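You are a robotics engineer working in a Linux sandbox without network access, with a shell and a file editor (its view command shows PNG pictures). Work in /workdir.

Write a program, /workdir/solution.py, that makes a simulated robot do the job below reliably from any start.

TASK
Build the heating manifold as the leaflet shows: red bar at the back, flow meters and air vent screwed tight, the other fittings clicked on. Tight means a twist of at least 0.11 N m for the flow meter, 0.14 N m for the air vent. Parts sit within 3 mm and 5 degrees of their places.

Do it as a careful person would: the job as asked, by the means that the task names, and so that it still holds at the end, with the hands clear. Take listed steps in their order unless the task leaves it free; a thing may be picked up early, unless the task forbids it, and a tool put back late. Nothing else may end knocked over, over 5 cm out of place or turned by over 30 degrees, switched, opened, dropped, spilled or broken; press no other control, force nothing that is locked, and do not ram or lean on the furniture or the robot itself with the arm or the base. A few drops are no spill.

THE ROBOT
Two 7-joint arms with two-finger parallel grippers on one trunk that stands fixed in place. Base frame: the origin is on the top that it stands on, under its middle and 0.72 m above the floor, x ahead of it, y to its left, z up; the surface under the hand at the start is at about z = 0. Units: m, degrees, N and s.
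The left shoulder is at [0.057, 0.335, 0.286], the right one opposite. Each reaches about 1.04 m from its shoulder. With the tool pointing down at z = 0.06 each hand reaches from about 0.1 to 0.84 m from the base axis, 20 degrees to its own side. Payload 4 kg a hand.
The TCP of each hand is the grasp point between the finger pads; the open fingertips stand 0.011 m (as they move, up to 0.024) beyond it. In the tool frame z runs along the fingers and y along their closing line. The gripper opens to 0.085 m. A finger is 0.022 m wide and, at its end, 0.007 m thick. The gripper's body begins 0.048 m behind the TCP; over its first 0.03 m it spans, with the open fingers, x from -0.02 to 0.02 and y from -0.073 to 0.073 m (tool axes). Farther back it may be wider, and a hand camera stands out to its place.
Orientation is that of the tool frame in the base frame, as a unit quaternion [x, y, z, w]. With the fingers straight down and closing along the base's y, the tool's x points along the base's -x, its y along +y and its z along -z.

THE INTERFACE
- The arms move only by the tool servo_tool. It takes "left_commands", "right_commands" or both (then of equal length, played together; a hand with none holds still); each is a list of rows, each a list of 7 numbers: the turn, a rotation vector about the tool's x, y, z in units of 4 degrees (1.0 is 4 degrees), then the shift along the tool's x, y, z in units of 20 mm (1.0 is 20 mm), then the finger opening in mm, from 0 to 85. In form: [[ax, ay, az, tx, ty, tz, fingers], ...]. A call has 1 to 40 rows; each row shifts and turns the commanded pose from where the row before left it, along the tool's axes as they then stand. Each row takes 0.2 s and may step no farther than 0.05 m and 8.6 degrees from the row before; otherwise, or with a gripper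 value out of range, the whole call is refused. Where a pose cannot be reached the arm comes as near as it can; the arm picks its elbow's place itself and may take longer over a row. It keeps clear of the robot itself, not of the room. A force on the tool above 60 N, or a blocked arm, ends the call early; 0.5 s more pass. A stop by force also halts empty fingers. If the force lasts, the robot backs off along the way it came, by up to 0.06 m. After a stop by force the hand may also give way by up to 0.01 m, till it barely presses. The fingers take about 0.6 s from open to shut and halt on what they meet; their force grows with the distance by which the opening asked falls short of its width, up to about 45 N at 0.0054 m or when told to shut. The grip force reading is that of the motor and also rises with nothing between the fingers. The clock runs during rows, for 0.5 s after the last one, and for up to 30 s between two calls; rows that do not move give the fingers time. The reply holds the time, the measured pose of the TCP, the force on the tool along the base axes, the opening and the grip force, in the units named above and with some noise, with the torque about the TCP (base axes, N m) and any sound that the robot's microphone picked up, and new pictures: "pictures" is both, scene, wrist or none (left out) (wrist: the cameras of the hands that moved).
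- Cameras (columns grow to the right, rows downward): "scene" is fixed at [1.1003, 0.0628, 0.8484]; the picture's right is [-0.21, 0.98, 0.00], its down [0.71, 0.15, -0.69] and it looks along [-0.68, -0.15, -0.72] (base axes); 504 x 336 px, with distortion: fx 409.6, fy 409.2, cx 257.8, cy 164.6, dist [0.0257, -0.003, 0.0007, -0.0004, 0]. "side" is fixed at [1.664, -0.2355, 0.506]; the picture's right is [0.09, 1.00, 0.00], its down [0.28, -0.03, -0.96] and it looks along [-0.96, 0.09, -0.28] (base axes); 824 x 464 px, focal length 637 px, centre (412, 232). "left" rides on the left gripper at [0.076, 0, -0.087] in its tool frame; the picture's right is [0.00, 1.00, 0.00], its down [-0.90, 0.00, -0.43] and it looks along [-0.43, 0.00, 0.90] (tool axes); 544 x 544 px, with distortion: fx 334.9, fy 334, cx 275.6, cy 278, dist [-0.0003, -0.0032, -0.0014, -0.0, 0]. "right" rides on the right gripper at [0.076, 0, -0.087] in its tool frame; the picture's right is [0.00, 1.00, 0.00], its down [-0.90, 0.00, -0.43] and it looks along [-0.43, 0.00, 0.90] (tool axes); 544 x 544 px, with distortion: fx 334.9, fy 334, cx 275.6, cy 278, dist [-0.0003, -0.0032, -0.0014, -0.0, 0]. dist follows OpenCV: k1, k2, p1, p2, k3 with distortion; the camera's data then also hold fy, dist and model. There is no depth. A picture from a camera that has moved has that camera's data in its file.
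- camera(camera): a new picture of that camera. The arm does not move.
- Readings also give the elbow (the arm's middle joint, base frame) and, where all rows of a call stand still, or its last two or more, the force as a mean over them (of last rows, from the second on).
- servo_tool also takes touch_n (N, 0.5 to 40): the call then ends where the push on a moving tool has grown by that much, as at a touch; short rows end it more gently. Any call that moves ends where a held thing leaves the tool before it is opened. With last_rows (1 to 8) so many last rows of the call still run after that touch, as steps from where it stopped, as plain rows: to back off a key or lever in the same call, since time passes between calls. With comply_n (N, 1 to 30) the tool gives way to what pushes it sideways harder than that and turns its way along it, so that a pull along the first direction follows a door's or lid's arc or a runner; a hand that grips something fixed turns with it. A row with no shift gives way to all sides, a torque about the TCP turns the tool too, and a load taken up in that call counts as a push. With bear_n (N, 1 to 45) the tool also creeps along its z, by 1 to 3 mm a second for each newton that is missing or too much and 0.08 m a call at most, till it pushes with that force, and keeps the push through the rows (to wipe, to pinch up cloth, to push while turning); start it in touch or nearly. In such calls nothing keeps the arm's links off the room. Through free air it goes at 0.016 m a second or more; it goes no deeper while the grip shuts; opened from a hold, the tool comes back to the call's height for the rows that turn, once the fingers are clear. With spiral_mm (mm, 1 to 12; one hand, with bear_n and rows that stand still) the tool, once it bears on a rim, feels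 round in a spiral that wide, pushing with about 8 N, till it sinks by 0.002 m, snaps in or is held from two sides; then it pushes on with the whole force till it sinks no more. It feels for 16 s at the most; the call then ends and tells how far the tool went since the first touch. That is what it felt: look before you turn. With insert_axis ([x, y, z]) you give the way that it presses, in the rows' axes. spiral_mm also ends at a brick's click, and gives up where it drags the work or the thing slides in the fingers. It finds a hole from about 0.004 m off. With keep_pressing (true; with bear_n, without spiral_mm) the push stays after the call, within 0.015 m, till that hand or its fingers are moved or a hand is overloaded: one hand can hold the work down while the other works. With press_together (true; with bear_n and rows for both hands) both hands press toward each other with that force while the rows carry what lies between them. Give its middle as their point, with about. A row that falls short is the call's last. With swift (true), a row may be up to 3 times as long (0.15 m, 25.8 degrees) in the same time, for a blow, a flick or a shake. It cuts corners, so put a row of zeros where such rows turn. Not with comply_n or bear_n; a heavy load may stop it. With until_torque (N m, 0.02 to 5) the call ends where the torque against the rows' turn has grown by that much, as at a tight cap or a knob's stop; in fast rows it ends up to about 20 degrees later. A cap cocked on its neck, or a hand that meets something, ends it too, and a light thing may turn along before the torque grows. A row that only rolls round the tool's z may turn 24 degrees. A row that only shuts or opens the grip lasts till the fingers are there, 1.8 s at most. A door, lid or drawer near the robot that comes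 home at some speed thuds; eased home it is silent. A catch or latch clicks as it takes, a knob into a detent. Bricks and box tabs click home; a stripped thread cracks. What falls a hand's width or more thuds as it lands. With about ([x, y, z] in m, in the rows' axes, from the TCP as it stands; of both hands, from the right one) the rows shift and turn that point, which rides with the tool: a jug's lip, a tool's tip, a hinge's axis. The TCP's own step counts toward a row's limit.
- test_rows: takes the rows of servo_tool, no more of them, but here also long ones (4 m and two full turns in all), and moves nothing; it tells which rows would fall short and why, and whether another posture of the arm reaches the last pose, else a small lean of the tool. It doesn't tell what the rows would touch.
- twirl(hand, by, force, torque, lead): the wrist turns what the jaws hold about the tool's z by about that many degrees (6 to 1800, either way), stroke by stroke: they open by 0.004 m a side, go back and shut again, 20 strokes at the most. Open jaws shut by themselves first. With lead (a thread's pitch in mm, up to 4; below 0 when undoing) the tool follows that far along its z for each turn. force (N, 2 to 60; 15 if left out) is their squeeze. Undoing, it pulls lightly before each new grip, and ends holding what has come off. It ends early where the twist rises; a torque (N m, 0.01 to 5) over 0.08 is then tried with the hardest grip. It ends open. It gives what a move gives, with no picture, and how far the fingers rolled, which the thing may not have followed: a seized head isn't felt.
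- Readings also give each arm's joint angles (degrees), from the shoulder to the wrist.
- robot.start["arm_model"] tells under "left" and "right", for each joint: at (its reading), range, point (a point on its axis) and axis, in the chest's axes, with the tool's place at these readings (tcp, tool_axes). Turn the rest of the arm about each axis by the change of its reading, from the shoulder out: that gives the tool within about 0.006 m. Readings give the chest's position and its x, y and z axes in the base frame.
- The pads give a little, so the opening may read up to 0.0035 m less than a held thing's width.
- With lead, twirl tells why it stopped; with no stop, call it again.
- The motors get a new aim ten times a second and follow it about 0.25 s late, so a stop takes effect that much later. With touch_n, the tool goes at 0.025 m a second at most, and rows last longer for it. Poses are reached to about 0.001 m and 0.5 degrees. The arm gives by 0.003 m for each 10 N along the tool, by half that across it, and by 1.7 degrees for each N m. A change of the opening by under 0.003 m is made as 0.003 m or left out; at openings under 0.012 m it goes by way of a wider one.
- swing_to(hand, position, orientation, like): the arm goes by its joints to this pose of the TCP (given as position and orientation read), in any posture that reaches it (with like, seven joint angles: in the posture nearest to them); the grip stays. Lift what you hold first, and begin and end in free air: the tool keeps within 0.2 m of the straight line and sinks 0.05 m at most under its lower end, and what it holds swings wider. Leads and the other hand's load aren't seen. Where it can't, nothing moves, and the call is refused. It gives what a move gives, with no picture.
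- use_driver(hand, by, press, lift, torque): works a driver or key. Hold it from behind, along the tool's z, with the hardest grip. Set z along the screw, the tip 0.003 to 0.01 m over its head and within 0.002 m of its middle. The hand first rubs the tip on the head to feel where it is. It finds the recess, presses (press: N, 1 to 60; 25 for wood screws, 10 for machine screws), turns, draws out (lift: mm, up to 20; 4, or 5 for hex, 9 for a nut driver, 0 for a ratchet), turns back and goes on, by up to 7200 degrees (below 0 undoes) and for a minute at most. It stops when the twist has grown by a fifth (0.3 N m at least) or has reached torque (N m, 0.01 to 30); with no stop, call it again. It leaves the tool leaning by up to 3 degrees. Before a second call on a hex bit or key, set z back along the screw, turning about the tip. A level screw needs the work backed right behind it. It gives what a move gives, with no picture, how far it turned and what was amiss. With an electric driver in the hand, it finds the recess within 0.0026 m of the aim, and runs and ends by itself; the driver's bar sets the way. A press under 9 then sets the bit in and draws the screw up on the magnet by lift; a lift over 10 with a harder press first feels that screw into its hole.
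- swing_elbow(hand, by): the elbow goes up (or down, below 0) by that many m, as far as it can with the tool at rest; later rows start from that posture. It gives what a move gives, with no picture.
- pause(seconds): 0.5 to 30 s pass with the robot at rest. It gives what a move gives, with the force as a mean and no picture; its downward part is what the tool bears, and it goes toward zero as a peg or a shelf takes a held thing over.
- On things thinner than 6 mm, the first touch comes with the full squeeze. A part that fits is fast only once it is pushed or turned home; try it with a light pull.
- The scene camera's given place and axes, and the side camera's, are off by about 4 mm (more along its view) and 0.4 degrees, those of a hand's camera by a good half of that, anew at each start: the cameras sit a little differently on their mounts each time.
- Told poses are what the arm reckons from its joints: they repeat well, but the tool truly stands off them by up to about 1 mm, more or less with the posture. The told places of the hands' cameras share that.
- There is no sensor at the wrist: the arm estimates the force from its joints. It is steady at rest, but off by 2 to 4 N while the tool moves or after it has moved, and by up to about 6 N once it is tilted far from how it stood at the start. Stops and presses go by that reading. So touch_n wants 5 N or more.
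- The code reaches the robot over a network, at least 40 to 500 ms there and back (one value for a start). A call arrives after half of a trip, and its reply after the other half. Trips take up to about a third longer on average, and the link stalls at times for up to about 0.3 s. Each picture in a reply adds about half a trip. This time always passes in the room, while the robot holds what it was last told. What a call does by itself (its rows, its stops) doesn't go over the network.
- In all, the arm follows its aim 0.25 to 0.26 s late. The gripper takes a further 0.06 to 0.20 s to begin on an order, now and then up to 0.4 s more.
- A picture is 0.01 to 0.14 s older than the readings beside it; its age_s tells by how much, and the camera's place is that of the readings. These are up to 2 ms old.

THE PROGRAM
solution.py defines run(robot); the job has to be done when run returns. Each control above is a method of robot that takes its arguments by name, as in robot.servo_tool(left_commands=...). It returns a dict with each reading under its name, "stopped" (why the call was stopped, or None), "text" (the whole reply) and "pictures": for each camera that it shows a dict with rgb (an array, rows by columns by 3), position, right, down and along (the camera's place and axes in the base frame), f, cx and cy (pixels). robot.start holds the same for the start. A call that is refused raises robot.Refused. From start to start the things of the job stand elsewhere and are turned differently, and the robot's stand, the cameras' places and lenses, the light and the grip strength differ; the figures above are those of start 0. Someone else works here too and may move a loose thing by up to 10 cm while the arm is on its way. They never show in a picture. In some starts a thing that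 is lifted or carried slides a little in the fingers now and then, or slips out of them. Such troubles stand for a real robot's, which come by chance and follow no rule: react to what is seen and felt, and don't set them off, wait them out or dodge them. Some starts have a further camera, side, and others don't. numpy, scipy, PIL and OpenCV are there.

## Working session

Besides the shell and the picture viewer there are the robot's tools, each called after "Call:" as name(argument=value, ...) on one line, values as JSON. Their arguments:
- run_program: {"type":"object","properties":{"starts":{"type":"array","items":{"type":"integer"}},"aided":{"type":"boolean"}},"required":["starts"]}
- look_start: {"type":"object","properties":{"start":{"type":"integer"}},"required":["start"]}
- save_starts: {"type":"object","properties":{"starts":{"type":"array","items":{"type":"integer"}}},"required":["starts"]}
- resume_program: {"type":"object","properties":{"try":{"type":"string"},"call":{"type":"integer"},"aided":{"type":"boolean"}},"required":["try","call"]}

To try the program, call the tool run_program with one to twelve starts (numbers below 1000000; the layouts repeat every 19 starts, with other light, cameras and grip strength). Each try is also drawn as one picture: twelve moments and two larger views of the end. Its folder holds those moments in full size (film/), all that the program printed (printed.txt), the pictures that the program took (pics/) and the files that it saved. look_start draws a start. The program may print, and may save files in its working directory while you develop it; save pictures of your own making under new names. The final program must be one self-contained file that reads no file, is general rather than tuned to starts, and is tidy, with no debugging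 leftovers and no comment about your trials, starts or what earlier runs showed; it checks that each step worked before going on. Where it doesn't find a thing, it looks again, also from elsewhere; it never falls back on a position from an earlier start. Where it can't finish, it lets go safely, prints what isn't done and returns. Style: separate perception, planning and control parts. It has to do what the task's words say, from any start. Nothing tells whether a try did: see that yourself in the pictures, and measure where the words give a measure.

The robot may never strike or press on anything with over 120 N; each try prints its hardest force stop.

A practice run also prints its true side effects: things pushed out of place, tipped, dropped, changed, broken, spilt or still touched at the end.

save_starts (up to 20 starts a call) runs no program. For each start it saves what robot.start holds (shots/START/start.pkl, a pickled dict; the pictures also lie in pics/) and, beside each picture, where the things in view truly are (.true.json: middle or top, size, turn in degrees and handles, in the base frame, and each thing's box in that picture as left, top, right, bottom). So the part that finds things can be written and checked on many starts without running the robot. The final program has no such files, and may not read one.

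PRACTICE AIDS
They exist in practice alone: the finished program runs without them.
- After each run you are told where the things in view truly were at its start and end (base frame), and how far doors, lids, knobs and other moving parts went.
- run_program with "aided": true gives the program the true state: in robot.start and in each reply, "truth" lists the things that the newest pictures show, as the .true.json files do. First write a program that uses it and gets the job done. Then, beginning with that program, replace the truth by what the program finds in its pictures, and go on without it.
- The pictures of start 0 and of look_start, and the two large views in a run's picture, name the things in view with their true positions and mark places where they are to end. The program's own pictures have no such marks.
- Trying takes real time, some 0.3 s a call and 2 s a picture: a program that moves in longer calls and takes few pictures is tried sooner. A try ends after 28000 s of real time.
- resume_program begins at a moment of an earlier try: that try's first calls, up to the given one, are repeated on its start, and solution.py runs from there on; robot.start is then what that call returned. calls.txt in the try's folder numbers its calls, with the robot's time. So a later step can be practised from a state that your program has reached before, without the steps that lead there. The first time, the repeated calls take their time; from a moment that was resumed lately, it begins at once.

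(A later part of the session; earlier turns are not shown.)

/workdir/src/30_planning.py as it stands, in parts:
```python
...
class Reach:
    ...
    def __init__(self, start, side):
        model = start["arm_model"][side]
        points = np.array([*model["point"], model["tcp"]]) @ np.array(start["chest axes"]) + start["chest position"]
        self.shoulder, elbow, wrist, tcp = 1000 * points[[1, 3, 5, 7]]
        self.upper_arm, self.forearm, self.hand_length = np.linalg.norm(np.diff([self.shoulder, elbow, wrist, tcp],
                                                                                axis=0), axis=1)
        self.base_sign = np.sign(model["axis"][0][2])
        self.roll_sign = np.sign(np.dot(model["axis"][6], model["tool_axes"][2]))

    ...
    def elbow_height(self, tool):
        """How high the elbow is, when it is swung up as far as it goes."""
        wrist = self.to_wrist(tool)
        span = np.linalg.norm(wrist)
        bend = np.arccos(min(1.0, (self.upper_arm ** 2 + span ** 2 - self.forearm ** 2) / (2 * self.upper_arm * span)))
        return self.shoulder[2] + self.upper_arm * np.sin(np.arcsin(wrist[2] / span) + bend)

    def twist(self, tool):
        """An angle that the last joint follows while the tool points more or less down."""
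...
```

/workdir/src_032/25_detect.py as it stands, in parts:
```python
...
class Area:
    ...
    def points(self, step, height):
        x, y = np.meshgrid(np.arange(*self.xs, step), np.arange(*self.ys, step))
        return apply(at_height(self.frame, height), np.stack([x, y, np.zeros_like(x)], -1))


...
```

```bash
cd /workdir; python - <<'E'
p='src/30_planning.py'
s=open(p).read()
s=s.replace("""        self.shoulder, elbow, wrist, tcp = 1000 * points[[1, 3, 5, 7]]
        self.upper_arm, self.forearm, self.hand_length = np.linalg.norm(np.diff([self.shoulder, elbow, wrist, tcp],
                                                                                axis=0), axis=1)
""","""        chain = 1000 * points[[1, 3, 5, 7]]
        self.shoulder = chain[0]
        self.upper_arm, self.forearm, self.hand_length = np.linalg.norm(np.diff(chain, axis=0), axis=1)
""")
s=s.replace("""        span = np.linalg.norm(wrist)
        bend = np.arccos(min(1.0, (self.upper_arm ** 2 + span ** 2 - self.forearm ** 2) / (2 * self.upper_arm * span)))
        return self.shoulder[2] + self.upper_arm * np.sin(np.arcsin(wrist[2] / span) + bend)
""","""        span = np.linalg.norm(wrist)
        cosine = (self.upper_arm ** 2 + span ** 2 - self.forearm ** 2) / (2 * self.upper_arm * span)
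        bend = np.arccos(np.clip(cosine, -1, 1))
        return self.shoulder[2] + self.upper_arm * np.sin(np.arcsin(wrist[2] / span) + bend)
""")
open(p,'w').write(s)
E
sh build.sh final; python -c "import solution"; cat src/00_head.py src/30_planning.py src/40_control.py
```

```text
1732 solution.py
"""Builds the underfloor heating manifold from its kit with two arms.

Lengths are in mm and angles in degrees. A pose is a 4 x 4 matrix, in the base frame unless
its name says otherwise. The file has five parts: the kit's dimensions, perception, planning,
control, and the job that ties them together.
"""
from contextlib import suppress
from copy import copy
from dataclasses import dataclass, replace
from functools import lru_cache
from itertools import chain, islice, product

import cv2
import numpy as np
from scipy.ndimage import maximum_filter, maximum_filter1d
from scipy.optimize import linear_sum_assignment
from scipy.spatial import ConvexHull
from scipy.spatial.transform import Rotation


def shift(x=0.0, y=0.0, z=0.0):
    pose = np.eye(4)
    pose[:3, 3] = x, y, z
    return pose


def turn(x=0.0, y=0.0, z=0.0):
    pose = np.eye(4)
    pose[:3, :3] = cv2.Rodrigues(np.radians([x, y, z]).astype(float))[0]
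    return pose


def at_height(pose, z):
    return shift(z=z - pose[2, 3]) @ pose


def pose_of(position, axes):
    pose = shift(*position)
    pose[:3, :3] = Rotation.from_matrix(axes).as_matrix()
    return pose


def apply(pose, points):
    return np.asarray(points, float) @ pose[:3, :3].T + pose[:3, 3]


def inverse(pose):
    return np.linalg.inv(pose)


def unit(vectors):
    return vectors / (np.linalg.norm(vectors, axis=-1, keepdims=True) + 1e-12)


def wrap(angle):
    return (angle + 180) % 360 - 180


def bearing(vector):
    return np.degrees(np.arctan2(vector[1], vector[0]))


def tilt(pose):
    """How far the z axis of a pose is off the vertical, pointing up."""
    return np.degrees(np.arccos(np.clip(pose[2, 2], -1, 1)))


def distance(a, b):
    return np.linalg.norm(a[:3, 3] - b[:3, 3])


def rotation_between(a, b):
    """The turn that takes pose a to pose b, as a rotation vector in a's axes."""
    return Rotation.from_matrix(a[:3, :3].T @ b[:3, :3]).as_rotvec(degrees=True)


def coincide(a, b, length, angle):
    return distance(a, b) < length and np.linalg.norm(rotation_between(a, b)) < angle


# ======================================================================================
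# Planning: which arm takes which part, with what grasp, and along which way
# ======================================================================================

DOWN = turn(y=180)          # the tool pointing straight down, closing along y
HIGH = 385.0                # a height of the TCP that clears the leaflet
ROLL_LIMIT = 160.0          # how far the last joint may be planned to turn
LEAN_LIMIT = 65.0           # how far the tool may be planned to lean
FINGER_ROOM = 16.0          # how much wider than a part the fingers open
TIGHT_ROOM = 7.0            # the same where other things stand close by


class Mishap(Exception):
    """A step did not work as planned."""


@dataclass(eq=False)
class Part:
    kind: Kind
    pose: np.ndarray
    seat: Seat = None       # set once it is fitted

    @property
    def body(self):
        return self.kind.shape, self.pose

    @property
    def stands(self):
        return tilt(self.pose) < 10

    @property
    def shows_its_turn(self):
        return bool(self.kind.period) or not self.stands


class Bench:
    """What is known of the parts: where they are, and which are fitted."""

    def __init__(self, plate_pose):
        self.plate = Part(PLATE, plate_pose)
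        self.parts = [self.plate]
        self.frame = shift(*plate_pose[:2, 3]) @ turn(z=bearing(plate_pose[:, 0]))
        self.board = Area(self.frame, BOARD_X, BOARD_Y)
        self.holders = []             # the bodies of the racks and cradles
        self.lost_at = plate_pose     # where the last part to go missing was last seen
        self.doubted = []             # the bodies of finds that have come to nothing

    def bodies(self, without=()):
        return [part.body for part in self.parts if part not in without]

    def terrain(self, without, floor, margin, clearing=None):
        return Terrain(self.frame, self.bodies(without) + self.holders, floor, margin, clearing)

    def host(self, seat):
        return next(part for part in self.parts if part.kind is seat.host)

    def target(self, seat):
        return self.host(seat).pose @ shift(*seat.place)

    def loose(self, *kinds):
        return [part for part in self.parts if part.kind in kinds and not part.seat]

    def open_seats(self):
        return [seat for seat in SEATS if all(part.seat is not seat for part in self.parts)]

    def missing(self):
        """The kinds of which more parts are needed than are known."""
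        needed = [seat.kind for seat in self.open_seats()]
        return [kind for kind in KINDS if needed.count(kind) > len(self.loose(kind))]

    def neighbours(self, parts):
        """The other loose parts close to these, the nearest first."""
        def gap(other):
            return min((distance(other.pose, part.pose) for part in parts), default=np.inf)
        return sorted((other for other in self.loose(*KINDS) if 0 < gap(other) < 120), key=gap)

    def manifold(self):
        return [part for part in self.parts if part.seat or part is self.plate]

    def with_fittings(self, host):
        return [host] + [part for part in self.parts
                         if part.seat and part.seat.host is host.kind and part.kind.fastening != "rest"]

    def berths(self, bar):
        """The poses of a bar in the saddles and cradles that the other bar leaves free."""
        other = [part for part in self.parts if part.kind.fastening == "rest" and part not in (bar, self.plate)]
        poses = [self.target(seat) for seat in SEATS if seat.kind.fastening == "rest"]
        poses += [pose for shape, pose in self.holders if shape is CRADLE]
        return [pose for pose in poses if all(distance(pose, part.pose) > 50 for part in other)]

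    def could_rest(self, shape, pose):
        """Whether a part at this pose would be neither in the board, nor inside other parts, nor in the air."""
        points = np.r_[shape.corners, shape.edges[:, 0]]
        board, parts = (Terrain(self.frame, bodies, floor=0, margin=0, clearing=pose) for bodies in ([], self.bodies()))
        return (board.room(pose, points) > -5 and parts.room(pose, [shape.corners.mean(0)]) > 0
                and self.terrain([], floor=0, margin=4, clearing=pose).room(pose, points) < 12)

    def credible(self, kind, fits, least):
        """The finds with at least this support, the best first. Those that came to nothing before count for less."""
        fits = [fit if is_new(kind.shape, fit.pose, self.doubted) else replace(fit, support=0.65 * fit.support)
                for fit in fits]
        return sorted((fit for fit in fits if fit.support >= least), key=merit, reverse=True)

    def note(self, kind, fits):
        """Takes the first of these finds that make sense for the missing parts of a kind."""
        for fit in fits:
            if (kind in self.missing() and is_new(kind.shape, fit.pose, self.bodies())
                    and self.could_rest(kind.shape, fit.pose)):
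                self.parts.append(Part(kind, fit.pose))

    def note_holders(self):
        """Takes the racks and cradles to be where their parts now stand."""
        self.holders = [(CRADLE, bar.pose) for bar in self.loose(FLOW_BAR, RETURN_BAR)]
        for parts in filter(None, (self.loose(METER, VENT), self.loose(THERMOMETER))):
            holes = apply(inverse(self.frame), [part.pose[:3, 3] for part in parts])
            xs, ys, _ = zip(holes.min(0) - RACK_RIM, holes.max(0) + RACK_RIM)
            self.holders.append((Shape(box("grey", xs, ys, (BOARD_TOP, RACK_TOP))), self.frame))

    def forget(self, part):
        self.parts.remove(part)
        self.lost_at = part.pose

    def check_loose(self, views):
        """Forgets the loose parts that these views ought to show and do not."""
        for part in self.loose(*KINDS):
            near = best_placed(views, *part.body)
            in_view = sum(len(outline(*part.body, view, self.bodies([part]))[0]) for view in near) > 100
            if in_view and not self.look_again([part], near, reach=4, may_turn=part.shows_its_turn):
                self.forget(part)

    def look_again(self, parts, views, reach, may_turn=False):
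        """Locates parts that move as one; tells whether they were seen."""
        into = inverse(parts[0].pose)
        views = views if parts[0].stands else against_shadow(parts[0].kind, views)
        shape = Shape(*[solid.moved(into @ part.pose) for part in parts for solid in part.kind.shape.solids])
        pose = locate(shape, parts[0].pose, views, self.bodies(without=parts), reach, may_turn)
        for part in parts if pose is not None else ():
            part.pose = pose @ into @ part.pose
        return pose is not None

    def look_at_host(self, host, views):
        """Locates the manifold as a whole and then, as a bar has some play on the plate, the host itself."""
        if not (self.look_again(self.manifold(), views, reach=5, may_turn=len(views) > 1)
                or self.look_again(self.manifold(), views, reach=20, may_turn=True)):
            raise Mishap("the manifold is not where it was")
        self.look_again(self.with_fittings(host), views, reach=1)


class Reach:
    """What one arm can reach, from the lengths of its links."""

    def __init__(self, start, side):
        model = start["arm_model"][side]
        points = np.array([*model["point"], model["tcp"]]) @ np.array(start["chest axes"]) + start["chest position"]
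        chain = 1000 * points[[1, 3, 5, 7]]
        self.shoulder = chain[0]
        self.upper_arm, self.forearm, self.hand_length = np.linalg.norm(np.diff(chain, axis=0), axis=1)
        self.base_sign = np.sign(model["axis"][0][2])
        self.roll_sign = np.sign(np.dot(model["axis"][6], model["tool_axes"][2]))

    def to_wrist(self, tool):
        return tool[:3, 3] - self.hand_length * tool[:3, 2] - self.shoulder

    def margin(self, tool):
        """How far the wrist stays from being stretched out, folded in, or up against the other shoulder."""
        wrist = self.to_wrist(tool)
        from_other = np.hypot(wrist[0], wrist[1] + 2 * self.shoulder[1])
        from_stretched = self.upper_arm + self.forearm - np.linalg.norm(wrist)
        return min(from_stretched, np.linalg.norm(wrist[:2]) - 270, 2 * (from_other - 165))

    def strain(self, tool):
        return max(0.0, 70 - self.margin(tool)) ** 2 / 100

    def nearest(self, tool):
        """This pose, moved level toward or away from the shoulder till it is in easy reach."""
        outward = unit(self.to_wrist(tool) * (1, 1, 0))
        moves = (shift(*outward * step) @ tool for step in sorted(range(-500, 500, 10), key=abs))
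        return next((pose for pose in moves if self.margin(pose) > 25), tool)

    def facing(self, tool):
        """The angle of the first joint at which the arm faces the wrist."""
        return self.base_sign * bearing(self.to_wrist(tool))

    def elbow_height(self, tool):
        """How high the elbow is, when it is swung up as far as it goes."""
        wrist = self.to_wrist(tool)
        span = np.linalg.norm(wrist)
        cosine = (self.upper_arm ** 2 + span ** 2 - self.forearm ** 2) / (2 * self.upper_arm * span)
        bend = np.arccos(np.clip(cosine, -1, 1))
        return self.shoulder[2] + self.upper_arm * np.sin(np.arcsin(wrist[2] / span) + bend)

    def twist(self, tool):
        """An angle that the last joint follows while the tool points more or less down."""
        return bearing(self.to_wrist(tool)) - bearing(tool[:, 1])


class Terrain:
    """A map of heights over the board, with everything widened by a margin. The room beyond the board
    counts as taken up to the leaflet's top, but for a clearing round a part that has come to lie there."""
    CELL, CORNER, SIZE = 2.0, np.array([-700.0, -460.0]), (330, 660)

    def __init__(self, frame, bodies, floor, margin, clearing=None):
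        self.into = inverse(frame)
        self.heights = np.full(self.SIZE, HIGH - 60, np.float32)
        free = np.array([(BOARD_X[0] - 170, BOARD_Y[0] - 170), (BOARD_X[1] + 170, BOARD_Y[1] + 75)])
        cv2.rectangle(self.heights, *self.cells(free).tolist(), floor, -1)
        if clearing is not None:
            cv2.circle(self.heights, self.cells(apply(self.into @ clearing, [(0, 0, 25)]))[0].tolist(), 45, floor, -1)
        solids = [apply(self.into @ pose, solid.corners) for shape, pose in bodies for solid in shape.solids]
        for corners in sorted([BOARD.corners, *solids], key=lambda corners: corners[:, 2].max()):
            cv2.fillConvexPoly(self.heights, cv2.convexHull(self.cells(corners)), max(floor, corners[:, 2].max()))
        width = 2 * int(margin / self.CELL) + 1
        self.heights = cv2.dilate(self.heights, cv2.getStructuringElement(cv2.MORPH_ELLIPSE, (width, width)))

    def cells(self, points):
        return np.round((points[:, :2] - self.CORNER) / self.CELL).astype(np.int32)

    def room(self, tool, points):
        """How far these points of the tool frame stay above everything."""
        points = apply(self.into @ tool, points)
        column, row = np.clip(self.cells(points), 0, np.array(self.SIZE[::-1]) - 1).T
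        return (points[:, 2] - self.heights[row, column]).min()

    def admits(self, tool, width, spare=FINGER_ROOM):
        """Whether the hand fits there, opened to this width and some to spare, with room to spare for its body too."""
        points = hand_points(width + spare)
        return self.room(tool, points) > 1 and self.room(tool, points[points[:, 2] < -60]) > spare - 4


def hand_points(opening):
    return hand_shape(round(opening)).edges[::2, 0]


def lean_and_yaw(tool):
    """How the tool leans, as a level rotation vector, and how it would be turned if it pointed straight down."""
    lean = unit(np.cross(DOWN[:3, 2], tool[:3, 2])) * (180 - tilt(tool))
    return lean, bearing((turn(*-lean) @ tool)[:, 1]) - 90


def straight_way(start, goal, spin):
    """Poses from start to goal that take both the TCP and the wrist along a line, turning by about the spin."""
    (lean, yaw), (last_lean, last_yaw) = lean_and_yaw(start), lean_and_yaw(goal)
    move, sway, spin = (goal - start)[:3, 3], last_lean - lean, spin + wrap(last_yaw - yaw - spin)
    count = int(max(np.linalg.norm(move[:2]) / 20, abs(spin) / 7, np.linalg.norm(sway) / 4)) + 1
    return [shift(*start[:3, 3] + share * move) @ turn(*lean + share * sway) @ turn(z=yaw + share * spin) @ DOWN
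            for share in np.linspace(0, 1, count + 1)]


def route(start, goal, spin, points, terrain):
    """Poses that lead up from the start and over to a place above the goal, with the given
    points of the hand and its load clear of the terrain."""
    poses = straight_way(start, goal, spin)
    needed = np.array([pose[2, 3] + max(0.0, 12 - terrain.room(pose, points)) for pose in poses])
    heights = np.minimum(np.maximum.accumulate(needed), np.maximum.accumulate(needed[::-1])[::-1])
    heights = maximum_filter1d(heights, 3)
    rise = [at_height(start, z) for z in np.arange(heights[0], start[2, 3] + 3, -15)[::-1]]
    return rise + [at_height(pose, z) for pose, z in zip(poses, heights)]


def grasp_of(grip, yaw=0, lean=0, deepest=np.inf):
    """The pose of the tool in the frame of a part, with the fingertips at most so far beyond the grip's middle."""
    slant = np.radians(min(abs(lean), 60))
    depth = min(deepest, (grip.middle[2] - grip.lowest - 10 * np.sin(slant)) / np.cos(slant))
    return grip.frame @ turn(z=yaw) @ DOWN @ turn(y=lean) @ shift(z=depth - fingertip_reach(grip.width))


def grasps(part, final):
    """The ways to hold a part, to fit it or only to move it: the grip, how much wider the fingers
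    open, the tool in the part's frame, and what it costs to come so narrowly and hold it so shallowly."""
    grips = [part.kind.grip] if final else part.kind.spare_grips
    yaws = range(0, 360, 180 if part.shows_its_turn else 45)
    leans = (0, 6, -6, 12, -12, 20, -20, 28, -28, 36, -36) if part.stands else range(-180, 180, 5)
    depths = {np.inf: 0} if final else {11: 0, 8: 15, 5: 30, 2: 45, -1: 70}
    for (rank, grip), yaw, lean, depth in product(enumerate(grips), yaws, leans, depths):
        for spare, cost in ((FINGER_ROOM, 0), (TIGHT_ROOM, 40)):
            yield grip, spare, grasp_of(grip, yaw, lean, depth), cost + depths[depth] + 15 * rank


def resting_poses(kind, spots, tips):
    """Ways to set a part down on these spots, tipped by one of these angles."""
    poses = [turn(z=yaw) @ turn(*tip * kind.hinge) for yaw, tip in product(range(0, 360, 30), tips)]
    return [resting_on(BOARD_TOP, kind.shape, shift(*spot) @ pose) for spot, pose in product(spots, poses)]


@dataclass
class Plan:
    arm: "Arm"
    part: Part
    grip: Grip
    opening: float          # of the fingers as they come down over the part
    grasp: np.ndarray       # the tool in the part's frame, as last seen
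    host: Part
    place: np.ndarray       # the part in its host's frame, as it is to end
    final: bool             # whether it is to be fitted there, and not only left there
    cost: float
    tries: int = 0          # how often the part has been brought to its place in this grasp

    def __post_init__(self):
        self.origin, self.planned_grasp = self.part.pose, self.grasp

    @property
    def target(self):
        return self.host.pose @ self.place

    @property
    def aim(self):
        """The pose of the tool with the part in its place."""
        return self.target @ self.grasp

    @property
    def square_aim(self):
        """The same with the tool set along the part's axis."""
        return self.target @ grasp_of(self.grip, bearing(self.grasp[:, 1]) - 90)

    @property
    def held_pose(self):
        return self.arm.pose @ inverse(self.grasp)

    @property
    def height(self):
        """How far the part is above its place: reckoned at the pads, as it may have swung between them."""
        return (apply(self.held_pose, self.grip.middle) - apply(self.target, self.grip.middle))[2]


def rank_parts(parts, targets, arms):
    """The parts in the order in which they suit the first target, with the others still to fill."""
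    def strain(part, target):
        return min(sum(arm.reach.strain(shift(*pose[:3, 3]) @ shift(z=90) @ DOWN) for pose in (part.pose, target))
                   for arm in arms) + distance(part.pose, target) / 200
    if len(parts) < 2:
        return parts
    costs = np.array([[strain(part, target) for part in parts] for target in targets[:len(parts)]])
    best = linear_sum_assignment(costs)[1][0]
    return [parts[i] for i in sorted(range(len(parts)), key=lambda i: (i != best, costs[0, i]))]


def effort(arm, tool):
    """How awkward this pose is for the arm; infinite where it cannot get there."""
    lean = 180 - tilt(tool)
    if lean > LEAN_LIMIT:
        return np.inf
    above, roll = shift(z=70) @ tool, abs(arm.roll_at(tool))
    if roll > ROLL_LIMIT or arm.reach.margin(above) < 8:
        return np.inf
    low_elbow = max(0.0, HIGH + 25 - arm.reach.elbow_height(tool))
    return arm.reach.strain(above) + 2 * lean + max(0.0, lean - 40) ** 2 / 8 + roll / 20 + 3 * low_elbow


def easiest_to_raise(bench, arms, part, poses):
    """Those of these poses of a fallen part from which a leaning hand can best take it, to tip it further."""
    terrain = bench.terrain([part], floor=0, margin=10)
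    grip = part.kind.spare_grips[0]

    def awkwardness(pose):
        tools = [pose @ grasp_of(grip, yaw, way * (tilt(pose) - 45), 2) for yaw, way in product((0, 180), (1, -1))]
        tools = [tool for tool in tools if terrain.admits(shift(z=15) @ tool, grip.width)]
        return min((effort(arm, tool) for arm, tool in product(arms, tools)), default=np.inf)
    return sorted(poses, key=awkwardness)[:len(poses) // 4]


def plans(bench, arms, part, host, places, final):
    """The ways to bring a part to one of these places on its host, the easiest first."""
    under_part = apply(part.pose, part.kind.shape.corners)[:, 2].min()
    at_start = bench.terrain([part], floor=under_part, margin=2, clearing=part.pose)
    at_end = bench.terrain([part], floor=0, margin=2)
    options = []
    for (grip, spare, grasp, cost), arm in product(grasps(part, final), arms):
        start = effort(arm, part.pose @ grasp) + cost + 12 * arm.parked
        for place in places if start < np.inf and at_start.admits(part.pose @ grasp, grip.width, spare) else ():
            askew = 40 * abs((place @ grasp)[0, 1]) + 30 * (place[0, 0] < 0.99)
            total = start + askew + effort(arm, host.pose @ place @ grasp)
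            if total < np.inf:
                options.append(Plan(arm, part, grip, grip.width + spare, grasp, host, place, final, total))
    options.sort(key=lambda plan: plan.cost)
    screwed = final and part.kind.fastening == "screw"
    return (plan for plan in options if at_end.admits(plan.aim, plan.grip.width)
            and not (screwed and effort(plan.arm, plan.square_aim) == np.inf))


# ======================================================================================
# Control: moving one arm, and what it feels, hears and sees
# ======================================================================================

class Arm:
    STIFFNESS = 3.3         # N for each mm that the aim lies beyond the tool
    MAX_ROWS = 40

    def __init__(self, robot, side):
        self.robot, self.side = robot, side
        self.reach = Reach(robot.start, side)
        self.lever = None       # where the TCP lies in the frame of the hand's camera
        self.mount = None       # the correction of that camera's place, once it is measured
        self.parked = False
        self.snapped = False    # whether a snap was heard since this was last reset
        self._read(robot.start)
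        self.opening = min(self.gap, 85.0)

    def _read(self, reply):
        self.reply = reply
        self.pose = pose_of(1000 * np.array(reply[f"{self.side}_position"]),
                            Rotation.from_quat(reply[f"{self.side}_orientation"]).as_matrix())
        self.gap = 1000 * reply[f"{self.side}_finger_gap"]
        self.load = reply[f"{self.side}_contact_force"][2]
        self.angles = reply[f"{self.side}_joint angles"]
        self.roll = self.reach.roll_sign * self.angles[6]
        self.snapped |= any("heard" in line and "snap" in line for line in reply["text"].splitlines())

    def _call(self, control, **arguments):
        """Gives the reason why the call ended early, if it did."""
        try:
            self._read(control(**arguments))
        except self.robot.Refused as refusal:
            raise Mishap(f"the {self.side} arm refused: {refusal}") from refusal
        return self.reply["stopped"]

    def _servo(self, rows, **options):
        return self._call(self.robot.servo_tool, **{f"{self.side}_commands": rows}, **options)

    def _rows(self, poses, step, angle=8.0):
        rows, last = [], self.pose
        for pose in poses:
            rotation = rotation_between(last, pose)
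            count = int(max(distance(last, pose) / step, np.linalg.norm(rotation) / angle)) + 1
            for k in range(count):
                axes = (last @ turn(*rotation * k / count))[:3, :3]
                rows.append([*rotation / count / 4, *(pose - last)[:3, 3] @ axes / count / 20, self.opening])
            last = pose
        return np.array(rows).tolist()

    def _still(self, count):
        return [[0.0] * 6 + [float(self.opening)]] * count

    @property
    def twisted(self):
        """Whether the first joint stands turned away from the hand, or the wrist is bent backward."""
        return abs(self.angles[0] - self.reach.facing(self.pose)) > 100 or self.angles[5] < 0

    def holds(self, width):
        return self.opening == 0 and abs(self.gap - width) < 3.5

    def roll_at(self, tool):
        """About where the last joint would stand with the tool there."""
        return wrap(self.roll + self.reach.twist(tool) - self.reach.twist(self.pose))

    def spin(self, start, goal):
        """The turn about the vertical from start to goal that keeps the last joint within its range."""
        swing = wrap(bearing(self.reach.to_wrist(goal)) - bearing(self.reach.to_wrist(start)))
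        return swing - (self.roll_at(goal) - self.roll_at(start))

    def can_visit(self, stops):
        """Asks the robot whether the joints allow a tour of these poses."""
        poses = [self.pose]
        for stop in stops:
            poses += straight_way(poses[-1], stop, self.spin(poses[-1], stop))[4::4] + [stop]
        try:
            reply = self.robot.test_rows(**{f"{self.side}_commands": self._rows(poses[1:], step=200, angle=45)})
        except self.robot.Refused:
            return False
        return "every row is in reach" in reply["text"]

    def follow(self, poses, step=35.0, exactly=True):
        """Moves through these poses in free air."""
        for path in (poses, poses[-1:]):
            rows = self._rows(path, step) + self._still(2)
            for first in range(0, len(rows), self.MAX_ROWS):
                if self._servo(rows[first:first + self.MAX_ROWS]):
                    raise Mishap(f"the {self.side} arm was stopped: {self.reply['stopped']}")
            if not exactly or coincide(self.pose, poses[-1], 5.0, 2.0):
                return
        raise Mishap(f"the {self.side} arm fell short of its aim")

    def lower(self, goal, step=5.0, touch=7.0):
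        """Lines up over the goal and goes straight down to it; tells whether it met something."""
        above = at_height(goal, max(self.pose[2, 3] - 1.5, goal[2, 3]))
        length = distance(self.pose, above) + distance(above, goal)
        rows = self._rows([above, above, goal], max(step, length / 30))
        return bool(self._servo(rows + self._still(1), touch_n=touch))

    def lift(self, height):
        """Lifts what the fingers hold; tells whether it came free."""
        return not self._servo(self._rows([shift(z=height) @ self.pose], step=5), touch_n=15)

    def nudge(self, x=0.0, y=0.0, z=0.0, step=1.0):
        """Shifts the aim slowly, whatever the tool may be pressing on."""
        return self._servo(self._rows([shift(x, y, z) @ self.pose], step) + self._still(2))

    def press(self, force, lowest):
        """Pushes down harder and harder till something snaps in. Gives up at this force, or where
        the tool has sunk to the lowest height or slides off to one side."""
        start = self.pose
        for _ in range(12):
            astray = self.pose[2, 3] < lowest or np.linalg.norm((self.pose - start)[:2, 3]) > 4
            if self.snapped or astray or self.load > force - 1.5:
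                break
            if self.nudge(z=-np.clip(force - self.load, 4, 11) / self.STIFFNESS):
                break
        self.ease()

    def ease(self):
        """Takes nearly all of the push off."""
        for _ in range(3):
            if self.load > 7:
                self.nudge(z=self.load / self.STIFFNESS, step=4.0)

    def feel_in(self, force):
        """Feels round in a spiral for the hole under the held part, and pushes it in."""
        self._servo(self._still(2), bear_n=force, spiral_mm=4, insert_axis=(-self.pose[2, :3]).tolist())
        self.ease()

    def set_fingers(self, opening):
        if opening != self.opening:
            self.opening = float(opening)
            self._servo(self._still(1))

    def twirl(self, by, torque):
        """Screws what is between the fingers in or out; gives how far they rolled and whether it is tight."""
        self._call(self.robot.twirl, hand=self.side, by=by, force=45, torque=torque, lead=THREAD_PITCH * np.sign(by))
        self.opening = min(self.gap, 85.0)
        return self.reply.get("fingers rolled", 0.0), "torque asked for" in self.reply["text"]

    def untwist(self):
        """Changes to the plain posture. Where the robot finds no way there, the present one has to do."""
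        if self.twisted:
            roll = wrap(self.angles[6] + 180 * (self.angles[5] < 0))
            with suppress(Mishap):
                self._call(self.robot.swing_to, hand=self.side, position=self.reply[f"{self.side}_position"],
                           orientation=self.reply[f"{self.side}_orientation"],
                           like=[self.reach.facing(self.pose), 15, 0, 76, 0, 90, roll])

    def raise_elbow(self):
        """The elbow sinks to one side as the hand turns; this lifts it well clear of the leaflet again."""
        if 1000 * self.reply[f"{self.side}_elbow"][2] < self.reach.elbow_height(self.pose) - 15:
            self._call(self.robot.swing_elbow, hand=self.side, by=0.3)

    def look(self):
        """A view from the hand's camera, whose place is reckoned from the TCP so that the two agree."""
        self._servo(self._still(1), pictures="wrist")
        picture = self.reply["pictures"][self.side]
        told = camera_pose(picture)
        if self.lever is None:
            self.lever = apply(inverse(told), self.pose[:3, 3])
        told[:3, 3] = self.pose[:3, 3] - told[:3, :3] @ self.lever
        mount = np.eye(4) if self.mount is None else self.mount
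        return View(picture, told, mount, [(hand_shape(round(self.gap)), self.pose)])
```

```bash
cd /workdir; cat src/50_job.py
```

```text
# ======================================================================================
# The job
# ======================================================================================

class Job:
    ATTEMPTS = 8            # at one step
    MOVES = 6               # of parts that have fallen or are in the way, in one attempt

    def __init__(self, robot):
        self.robot = robot
        self.arms = [Arm(robot, side) for side in ("left", "right")]
        self.bench = None
        self.plan = None        # for the part that is being worked on
        self.held = False       # whether that part is in the fingers
        self.views = []         # of the board, from the latest times that it was looked over
        self.bad_picks = []     # pairs of arm and pose of the tool that did not get hold of a part

    # ---- getting about -------------------------------------------------------------

    def fly(self, arm, goal):
        """Goes to a pose by way of the free air above everything."""
        start, end = (at_height(pose, max(HIGH, pose[2, 3])) for pose in (arm.pose, goal))
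        arm.parked = False
        arm.follow([start])
        arm.untwist()
        arm.follow([*straight_way(start, end, arm.spin(start, end)), goal])
        arm.raise_elbow()

    def travel(self, arm, goal, exactly=True):
        """Goes to a place above the goal, no higher than the things on the way call for."""
        points, load = hand_points(arm.gap if self.held else arm.opening), []
        if self.held:
            load = [self.plan.part]
            points = np.r_[points, apply(inverse(self.plan.grasp), self.plan.part.kind.shape.corners)]
        terrain = self.bench.terrain(load, floor=BOARD_TOP + METER.shape.height + 2, margin=16)
        arm.follow(route(arm.pose, goal, arm.spin(arm.pose, goal), points, terrain), exactly=exactly)
        arm.raise_elbow()

    @staticmethod
    def pointing_down(arm, position, roll):
        """The pose at this position with the tool down and the last joint at this angle."""
        pose = shift(*position) @ DOWN
        return shift(*position) @ turn(z=arm.roll_at(pose) - roll) @ DOWN

    def over_board(self, arm, x, y, z):
        """The pose nearest to this place of the board, closing across the bars."""
        poses = [arm.reach.nearest(self.bench.frame @ shift(x, y, z) @ turn(z=yaw) @ DOWN) for yaw in (0, 180)]
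        return min(poses, key=lambda pose: abs(arm.roll_at(pose)))

    def doorway(self, arm):
        """Where an arm comes down over the board and goes up from it."""
        def awkwardness(x):
            return abs(np.linalg.norm((apply(self.bench.frame, (x, -90, 0)) - arm.reach.shoulder)[:2]) - 470)
        return self.over_board(arm, min(range(-350, 300, 25), key=awkwardness), -90, 260)

    def park(self, arm):
        if arm.parked:
            return
        if self.bench:
            self.travel(arm, self.doorway(arm))
        shoulder = arm.reach.shoulder
        position = shoulder[0] + 320, shoulder[1] + 270 * np.sign(shoulder[1]), HIGH
        self.fly(arm, self.pointing_down(arm, position, np.clip(arm.roll, -90, 90)))
        arm.parked = True

    def use(self, arm):
        """Makes this the working arm, in its plain posture and with the other out of the way."""
        for other in self.arms:
            if other is not arm or other.twisted:
                self.park(other)
        if arm.parked:
            self.fly(arm, self.doorway(arm))
        if arm.mount is None:
            self.calibrate(arm)

    # ---- looking -------------------------------------------------------------------

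    def overviews(self):
        """Views of the whole table: from the fixed cameras, then from the hands."""
        for camera in ("scene", "side"):
            if camera in self.robot.start["pictures"]:
                picture = self.robot.camera(camera=camera)["pictures"][camera]
                yield View(picture, camera_pose(picture))
        for arm in self.arms:
            for x, y in product((550, 330), (300, 100, -100)):
                pose = self.pointing_down(arm, (x, y * np.sign(arm.reach.shoulder[1]), HIGH), 0)
                self.fly(arm, arm.reach.nearest(pose))
                yield arm.look()
            self.park(arm)

    def find_plate(self):
        for arm in self.arms:
            self.park(arm)
        for view in self.overviews():
            for fit in detect(PLATE, [view], Area(np.eye(4), (0, 1000), (-750, 750)), BOARD_TOP):
                self.bench = Bench(fit.pose)
                return
        raise Mishap("the plate is nowhere to be seen")

    def calibrate(self, arm):
        spot = min((apply(self.bench.frame, (x, -50, 240)) for x in range(-130, 120, 20)),
                   key=lambda spot: arm.reach.strain(shift(*spot) @ DOWN))
        views = []
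        for drop, rolls in ((0, (-120, -40, 40, 120)), (100, (120, 40, -40, -120))):
            for roll in rolls:
                self.travel(arm, self.pointing_down(arm, spot - (0, 0, drop), roll))
                views.append(arm.look())
        arm.mount, self.bench.plate.pose = calibrate(PLATE.shape, self.bench.plate.pose, views)
        if arm.mount is None:
            raise Mishap(f"the {arm.side} camera could not be checked against the plate")

    def views_from(self, places, height):
        """Views from above these places of the board, each by the arm that gets there best."""
        def taker(place):
            pose = self.bench.frame @ shift(*place, height) @ DOWN
            return min(self.arms, key=lambda arm: arm.reach.strain(pose) + 12 * arm.parked)
        views = []
        for arm, place in sorted(zip(map(taker, places), places), key=lambda pair: (pair[0].parked, pair[0].side)):
            self.use(arm)
            self.travel(arm, self.over_board(arm, *place, height), exactly=False)
            arm.set_fingers(85)
            views.append(arm.look())
        self.views = (self.views + views)[-16:]
        return views

    def views_along(self, plan):
        """Two views from above the seat, some way apart along the bars."""
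        arm, views = plan.arm, []
        tool = at_height(plan.target @ plan.planned_grasp, 160)
        arm.set_fingers(85)
        for along in (-90, 70):
            self.travel(arm, arm.reach.nearest(shift(*along * plan.host.pose[:3, 0]) @ tool))
            views.append(arm.look())
        return views

    def survey(self):
        bench, views = self.bench, self.views_from([(x, -75) for x in (-340, -130, 80, 290)], 260)
        for kind in bench.missing():
            bench.note(kind, detect(kind, views, bench.board, BOARD_TOP + kind.raised, bench.bodies()))
        bench.note_holders()

    def search(self):
        """Looks for the missing parts: round where one was last seen, then all over the board and beside it."""
        bench, views = self.bench, []
        x, y, _ = apply(inverse(bench.frame), bench.lost_at[:3, 3])
        near = [(np.clip(x, -400, 320) + along, np.clip(y, -190, 30)) for along in (-70, 0, 70)]
        everywhere = list(product(range(-400, 350, 120), (-170, 0)))
        area = Area(bench.frame, np.add(BOARD_X, (-120, 120)), np.add(BOARD_Y, (-60, 120)))
        for places, least in ((near, 0.58), (everywhere, SURE)):
            if not bench.missing():
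                return
            views += self.views_from(places, 230)
            bench.check_loose(views)
            for kind in bench.missing():
                bench.note(kind, bench.credible(kind, detect_astray(kind, views, area, bench.bodies()), least))

    def look_at_part(self, plan, reach):
        if not self.bench.look_again([plan.part], [plan.arm.look()], reach, plan.part.shows_its_turn):
            raise Mishap(f"the {plan.part.kind.name} is not where it was")

    @staticmethod
    def check_grasp(plan, view):
        """Makes sure that the part is still in the hand and notes how it sits; gives how far it has slid."""
        arm, part, expected = plan.arm, plan.part, plan.held_pose
        if not arm.holds(plan.grip.width):
            raise Mishap(f"the {part.kind.name} is not in the fingers")
        part.pose = locate_held(part.kind.shape, expected, plan.grip, view, arm.pose)
        plan.grasp = inverse(part.pose) @ arm.pose
        return distance(expected, part.pose)

    # ---- choosing what to do -------------------------------------------------------

    def choose(self, part, host, places, final):
        """The easiest plan that brings the part to one of these places and has not failed before, or None."""
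        untried = (plan for plan in plans(self.bench, self.arms, part, host, places, final) if not any(
            arm is plan.arm and coincide(tool, part.pose @ plan.grasp, 6, 10) for arm, tool in self.bad_picks))
        return next((plan for plan in islice(untried, 100) if final or self.joints_allow(plan)), None)

    def joints_allow(self, plan):
        start, up = plan.part.pose @ plan.grasp, shift(z=110)
        if not plan.arm.can_visit([up @ start, start]):
            self.bad_picks.append((plan.arm, start))
            return False
        return plan.arm.can_visit([up @ start, start, up @ start, up @ plan.aim, plan.aim])

    def fitting_plans(self, seat):
        bench, kind = self.bench, seat.kind
        targets = [bench.target(other) for other in bench.open_seats() if other.kind is kind]
        places = [shift(*seat.place) @ turn(z=yaw) for yaw in range(0, 360, kind.period or 45)]
        for part in rank_parts([part for part in bench.loose(kind) if part.stands], targets, self.arms):
            yield self.choose(part, bench.host(seat), places, final=True)

    def places_to_leave(self, part, wanted):
        """Lists of poses in which to leave a part, the most useful first. A bar goes to saddles or a cradle.
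        Any other part goes to a bare spot away from the wanted parts: upright, for which the hand takes it
        leaning one way and sets it down leaning the other, or else in an attitude that leads up to that."""
        bench = self.bench
        if part.kind.fastening == "rest":
            yield bench.berths(part)
            return
        spots = [spot for spot in bare_spots(self.views, bench.board, bench.bodies())
                 if all(distance(shift(*spot), other.pose) > 120 for other in wanted)][:6]
        yield resting_poses(part.kind, spots, (0,))
        if not part.stands:
            yield easiest_to_raise(bench, self.arms, part, resting_poses(part.kind, spots, (90, -90)))
        if tilt(part.pose) > 120:
            yield easiest_to_raise(bench, self.arms, part, resting_poses(part.kind, spots, (180,)))

    def moving_plans(self, parts, wanted):
        plate = self.bench.plate
        for part in parts:
            for poses in self.places_to_leave(part, wanted):
                yield self.choose(part, plate, [inverse(plate.pose) @ pose for pose in poses], final=False)

    def next_plan(self, seat):
        """Stands up what has fallen, or else brings a part to the seat, or else makes room round such a part."""
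        bench, wanted = self.bench, self.bench.loose(seat.kind)
        fallen = [part for part in bench.loose(*KINDS) if not part.stands]
        cramped = [part for part in wanted + bench.neighbours(wanted) if part.stands]
        choices = chain(self.moving_plans(fallen, []), self.fitting_plans(seat), self.moving_plans(cramped, wanted))
        for plan in filter(None, choices):
            return plan
        self.bad_picks.clear()
        bench.doubted = [part.body for part in wanted]
        for part in wanted:
            bench.forget(part)
        raise Mishap(f"the {seat.kind.name} {'cannot be reached' if wanted else 'is nowhere to be seen'}")

    # ---- handling a part -----------------------------------------------------------

    def pick(self, plan):
        arm, part, name = plan.arm, plan.part, plan.part.kind.name
        self.use(arm)
        self.plan = plan
        self.bad_picks.append((arm, part.pose @ plan.grasp))
        arm.set_fingers(plan.opening)
        self.travel(arm, part.pose @ plan.grasp)
        self.look_at_part(plan, reach=12)
        if arm.lower(part.pose @ plan.grasp):
            if distance(arm.pose, part.pose @ plan.grasp) > 6:
                raise Mishap(f"the fingers met something beside the {name}")
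            arm.nudge(z=1.5 + max(arm.load, 0) / arm.STIFFNESS)
        else:
            self.look_at_part(plan, reach=4)
            error = (part.pose @ plan.grasp - arm.pose)[:3, 3]
            if np.linalg.norm(error) > 0.8:
                arm.nudge(*error)
        arm.set_fingers(0)
        if not arm.holds(plan.grip.width):
            self.bench.doubted.append(part.body)
            raise Mishap(f"the fingers missed the {name}")
        plan.origin = part.pose = locate_gripped(part.kind, part.pose, arm.look())
        plan.grasp = inverse(part.pose) @ arm.pose
        if not arm.lift(15) and arm.holds(plan.grip.width):
            arm.lower(plan.origin @ plan.grasp)
            raise Mishap(f"the {name} does not come free")
        self.bad_picks.pop()
        self.held = True
        if not arm.holds(plan.grip.width):
            raise Mishap(f"the {name} has slipped out of the fingers")

    def carry(self, plan, show_host=False):
        """Brings the held part to just above its place. To show the host, it first stops short of it."""
        arm = plan.arm
        plan.tries += 1
        self.travel(arm, shift(*-40 * show_host * unit(plan.aim[:3, 0] * (1, 1, 0))) @ plan.aim)
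        view = arm.look()
        self.check_grasp(plan, view)
        if show_host:
            self.bench.look_at_host(plan.host, [view])
        self.travel(arm, plan.aim)
        for _ in range(4):
            if arm.lower(shift(z=plan.part.kind.entry + 6) @ plan.aim):
                raise Mishap(f"the {plan.part.kind.name} met something above its place")
            if self.check_grasp(plan, arm.look()) < 1:
                return

    @staticmethod
    def insert(plan, touch):
        """Lowers the held part till it bears; gives how far it then stands above its place."""
        plan.arm.lower(shift(z=-4) @ plan.aim, step=2, touch=touch)
        return plan.height

    def let_go(self, plan):
        plan.arm.ease()
        if self.held:
            plan.part.pose, self.held = plan.held_pose, False
            plan.arm.set_fingers(plan.grip.width + 12)

    def put_down(self, plan):
        """Leaves the held part loose at its place, where it then has to be found anew."""
        self.carry(plan)
        self.insert(plan, touch=7)
        self.let_go(plan)
        self.back_off()

    def put_back(self, plan):
        """Leaves the held part where it came from or, if the arm cannot get there, where it is."""
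        plan.host, plan.place = self.bench.plate, inverse(self.bench.plate.pose) @ plan.origin
        try:
            self.put_down(plan)
        except Mishap:
            plan.arm.lower(at_height(plan.arm.pose, fingertip_reach(0)))
            self.let_go(plan)
            self.back_off()

    def back_off(self):
        """Lifts the hand clear. A part that was being worked on and is not in the fingers has to be found anew."""
        plan = self.plan
        if self.held:
            plan.part.pose, self.held = plan.held_pose, plan.arm.holds(plan.grip.width)
        if plan and not self.held:
            self.bench.forget(plan.part)
            self.plan = None
        for arm in self.arms:
            if arm.pose[2, 3] < 200:
                arm.ease()
                if not self.held and arm.opening == 0:
                    arm.set_fingers(arm.gap + TIGHT_ROOM)
                arm.follow([shift(z=40) @ arm.pose], step=10)
            if not arm.parked:
                arm.raise_elbow()

    # ---- fastening a part ----------------------------------------------------------

    def lay_in(self, plan):
        if self.insert(plan, touch=9) > 3.5:
            plan.arm.feel_in(15)
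        if plan.height > 3.5:
            raise Mishap(f"the {plan.part.kind.name} did not go down into its saddles")

    def press_in_fingers(self, plan):
        plan.arm.press(46, lowest=plan.arm.pose[2, 3] - plan.height - 3)
        if not plan.arm.snapped:
            self.check_grasp(plan, plan.arm.look())

    def press_on_top(self, plan):
        """For a part that is in its socket but takes more force than the pads can pass on."""
        arm, kind = plan.arm, plan.part.kind
        top = apply(plan.target, (0, 0, kind.shape.height + plan.height))
        tool = pose_of(top, (plan.target @ plan.planned_grasp)[:3, :3]) @ shift(z=-fingertip_reach(0))
        self.let_go(plan)
        arm.follow([at_height(arm.pose, tool[2, 3] + 10), shift(z=10) @ tool])
        arm.set_fingers(0)
        arm.lower(shift(z=-12) @ tool, step=2)
        arm.press(54, lowest=arm.pose[2, 3] - kind.entry)

    def click_on(self, plan):
        arm, kind = plan.arm, plan.part.kind
        in_socket = min(kind.travel + 3, kind.entry - 3)
        arm.snapped = False
        if self.insert(plan, touch=7) < kind.travel + 4:
            self.press_in_fingers(plan)
        if not arm.snapped and plan.height > in_socket:
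            arm.feel_in(20)
            self.press_in_fingers(plan)
        if not arm.snapped and plan.height <= in_socket:
            self.press_on_top(plan)
        if not arm.snapped:
            raise Mishap(f"the {kind.name} did not click")

    def square_up(self, plan):
        """Where the tool leans on a part that stands in its socket, opens it and sets it along the part."""
        arm = plan.arm
        if tilt(arm.pose @ DOWN) > 2.5:
            upright = shift(z=plan.height) @ plan.square_aim
            self.let_go(plan)
            arm.follow([upright], step=5)

    def screw_in(self, plan):
        arm, kind = plan.arm, plan.part.kind
        if self.insert(plan, touch=6) > kind.travel + 3:
            arm.feel_in(10)
        if plan.height > kind.travel + 3:
            raise Mishap(f"the {kind.name} did not enter its socket")
        self.square_up(plan)
        plan.part.pose, self.held = plan.target, False
        full, turned, tight = 360 * kind.travel / THREAD_PITCH, 0.0, False
        for _ in range(4):
            if not tight:
                rolled, tight = arm.twirl(1500, kind.torque)
                turned += abs(rolled)
        if not tight:
            raise Mishap(f"the {kind.name} did not come tight")
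        if turned < 0.65 * full:
            arm.twirl(-turned - 90, 2 * kind.torque)
            raise Mishap(f"the {kind.name} jammed on its thread")

    def sits_in_place(self, plan, views):
        part, rests = plan.part, plan.part.kind.fastening == "rest"
        self.bench.look_at_host(plan.host, views)
        part.pose = plan.target
        if not (self.bench.look_again([part], views, reach=4, may_turn=rests)
                and coincide(part.pose, plan.target, 2.8, 2.0)):
            return False
        part.pose = part.pose if rests else plan.target
        return True

    def inspect(self, plan):
        arm, part = plan.arm, plan.part
        part.pose = plan.target
        self.travel(arm, shift(z=30) @ plan.target @ plan.planned_grasp)
        arm.set_fingers(plan.grip.width + 12)
        seen = part.kind.fastening != "rest" and self.sits_in_place(plan, [arm.look()])
        if not (seen or self.sits_in_place(plan, self.views_along(plan))):
            raise Mishap(f"the {part.kind.name} does not sit in its place")

    # ---- the steps of the leaflet --------------------------------------------------

    def fetch(self, seat):
        """Picks up a part for the seat, after moving whatever has to be moved first."""
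        for _ in range(self.MOVES):
            self.search()
            plan = self.next_plan(seat)
            if plan.part.kind.fastening == "rest":
                self.use(plan.arm)
                self.bench.look_at_host(plan.host, self.views_along(plan))
            self.pick(plan)
            if plan.final:
                return
            self.put_down(plan)
        raise Mishap(f"the {seat.kind.name} is still not ready to be fitted")

    def fit(self, seat):
        fastening = seat.kind.fastening
        if self.held and (not self.plan.final or self.plan.tries >= 2):
            self.put_back(self.plan)
        if not self.held:
            self.fetch(seat)
        plan = self.plan
        self.carry(plan, show_host=fastening != "rest")
        {"rest": self.lay_in, "click": self.click_on, "screw": self.screw_in}[fastening](plan)
        self.let_go(plan)
        self.inspect(plan)
        plan.part.seat, self.plan = seat, None

    def persist(self, step, *arguments):
        """Takes a step, and again after backing off where it goes wrong."""
        for attempt in range(self.ATTEMPTS):
            try:
                if attempt:
                    self.back_off()
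                return step(*arguments)
            except Mishap as mishap:
                print(f"Trouble: {mishap}.")
        raise Mishap(f"{self.ATTEMPTS} attempts at one step have failed")

    def build(self):
        self.persist(self.find_plate)
        self.persist(self.survey)
        for seat in SEATS:
            self.persist(self.fit, seat)

    def withdraw(self):
        """Leaves nothing in the fingers, and the hands clear."""
        if self.held:
            self.put_back(self.plan)
        for arm in self.arms:
            self.park(arm)


def run(robot):
    job = Job(robot)
    try:
        job.build()
    except Mishap as mishap:
        print(f"Stopped: {mishap}.")
        for seat in job.bench.open_seats() if job.bench else SEATS:
            print(f"Not fitted: the {seat}.")
    try:
        job.persist(job.withdraw)
    except Mishap:
        print("The hands could not be taken clear.")
```

```bash
cd /workdir; sed -i 's/        chain = 1000 \* points\[\[1, 3, 5, 7\]\]/        joints = 1000 * points[[1, 3, 5, 7]]/; s/self.shoulder = chain\[0\]/self.shoulder = joints[0]/; s/np.diff(chain, axis=0)/np.diff(joints, axis=0)/' src/30_planning.py; sh build.sh final; python -c "import solution"; grep -n "joints" solution.py; rm -rf src_033; cp -r src src_033
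```

```text
1732 solution.py
868:        joints = 1000 * points[[1, 3, 5, 7]]
869:        self.shoulder = joints[0]
870:        self.upper_arm, self.forearm, self.hand_length = np.linalg.norm(np.diff(joints, axis=0), axis=1)
1164:        """Asks the robot whether the joints allow a tour of these poses."""
1436:        return next((plan for plan in islice(untried, 100) if final or self.joints_allow(plan)), None)
1438:    def joints_allow(self, plan):
```

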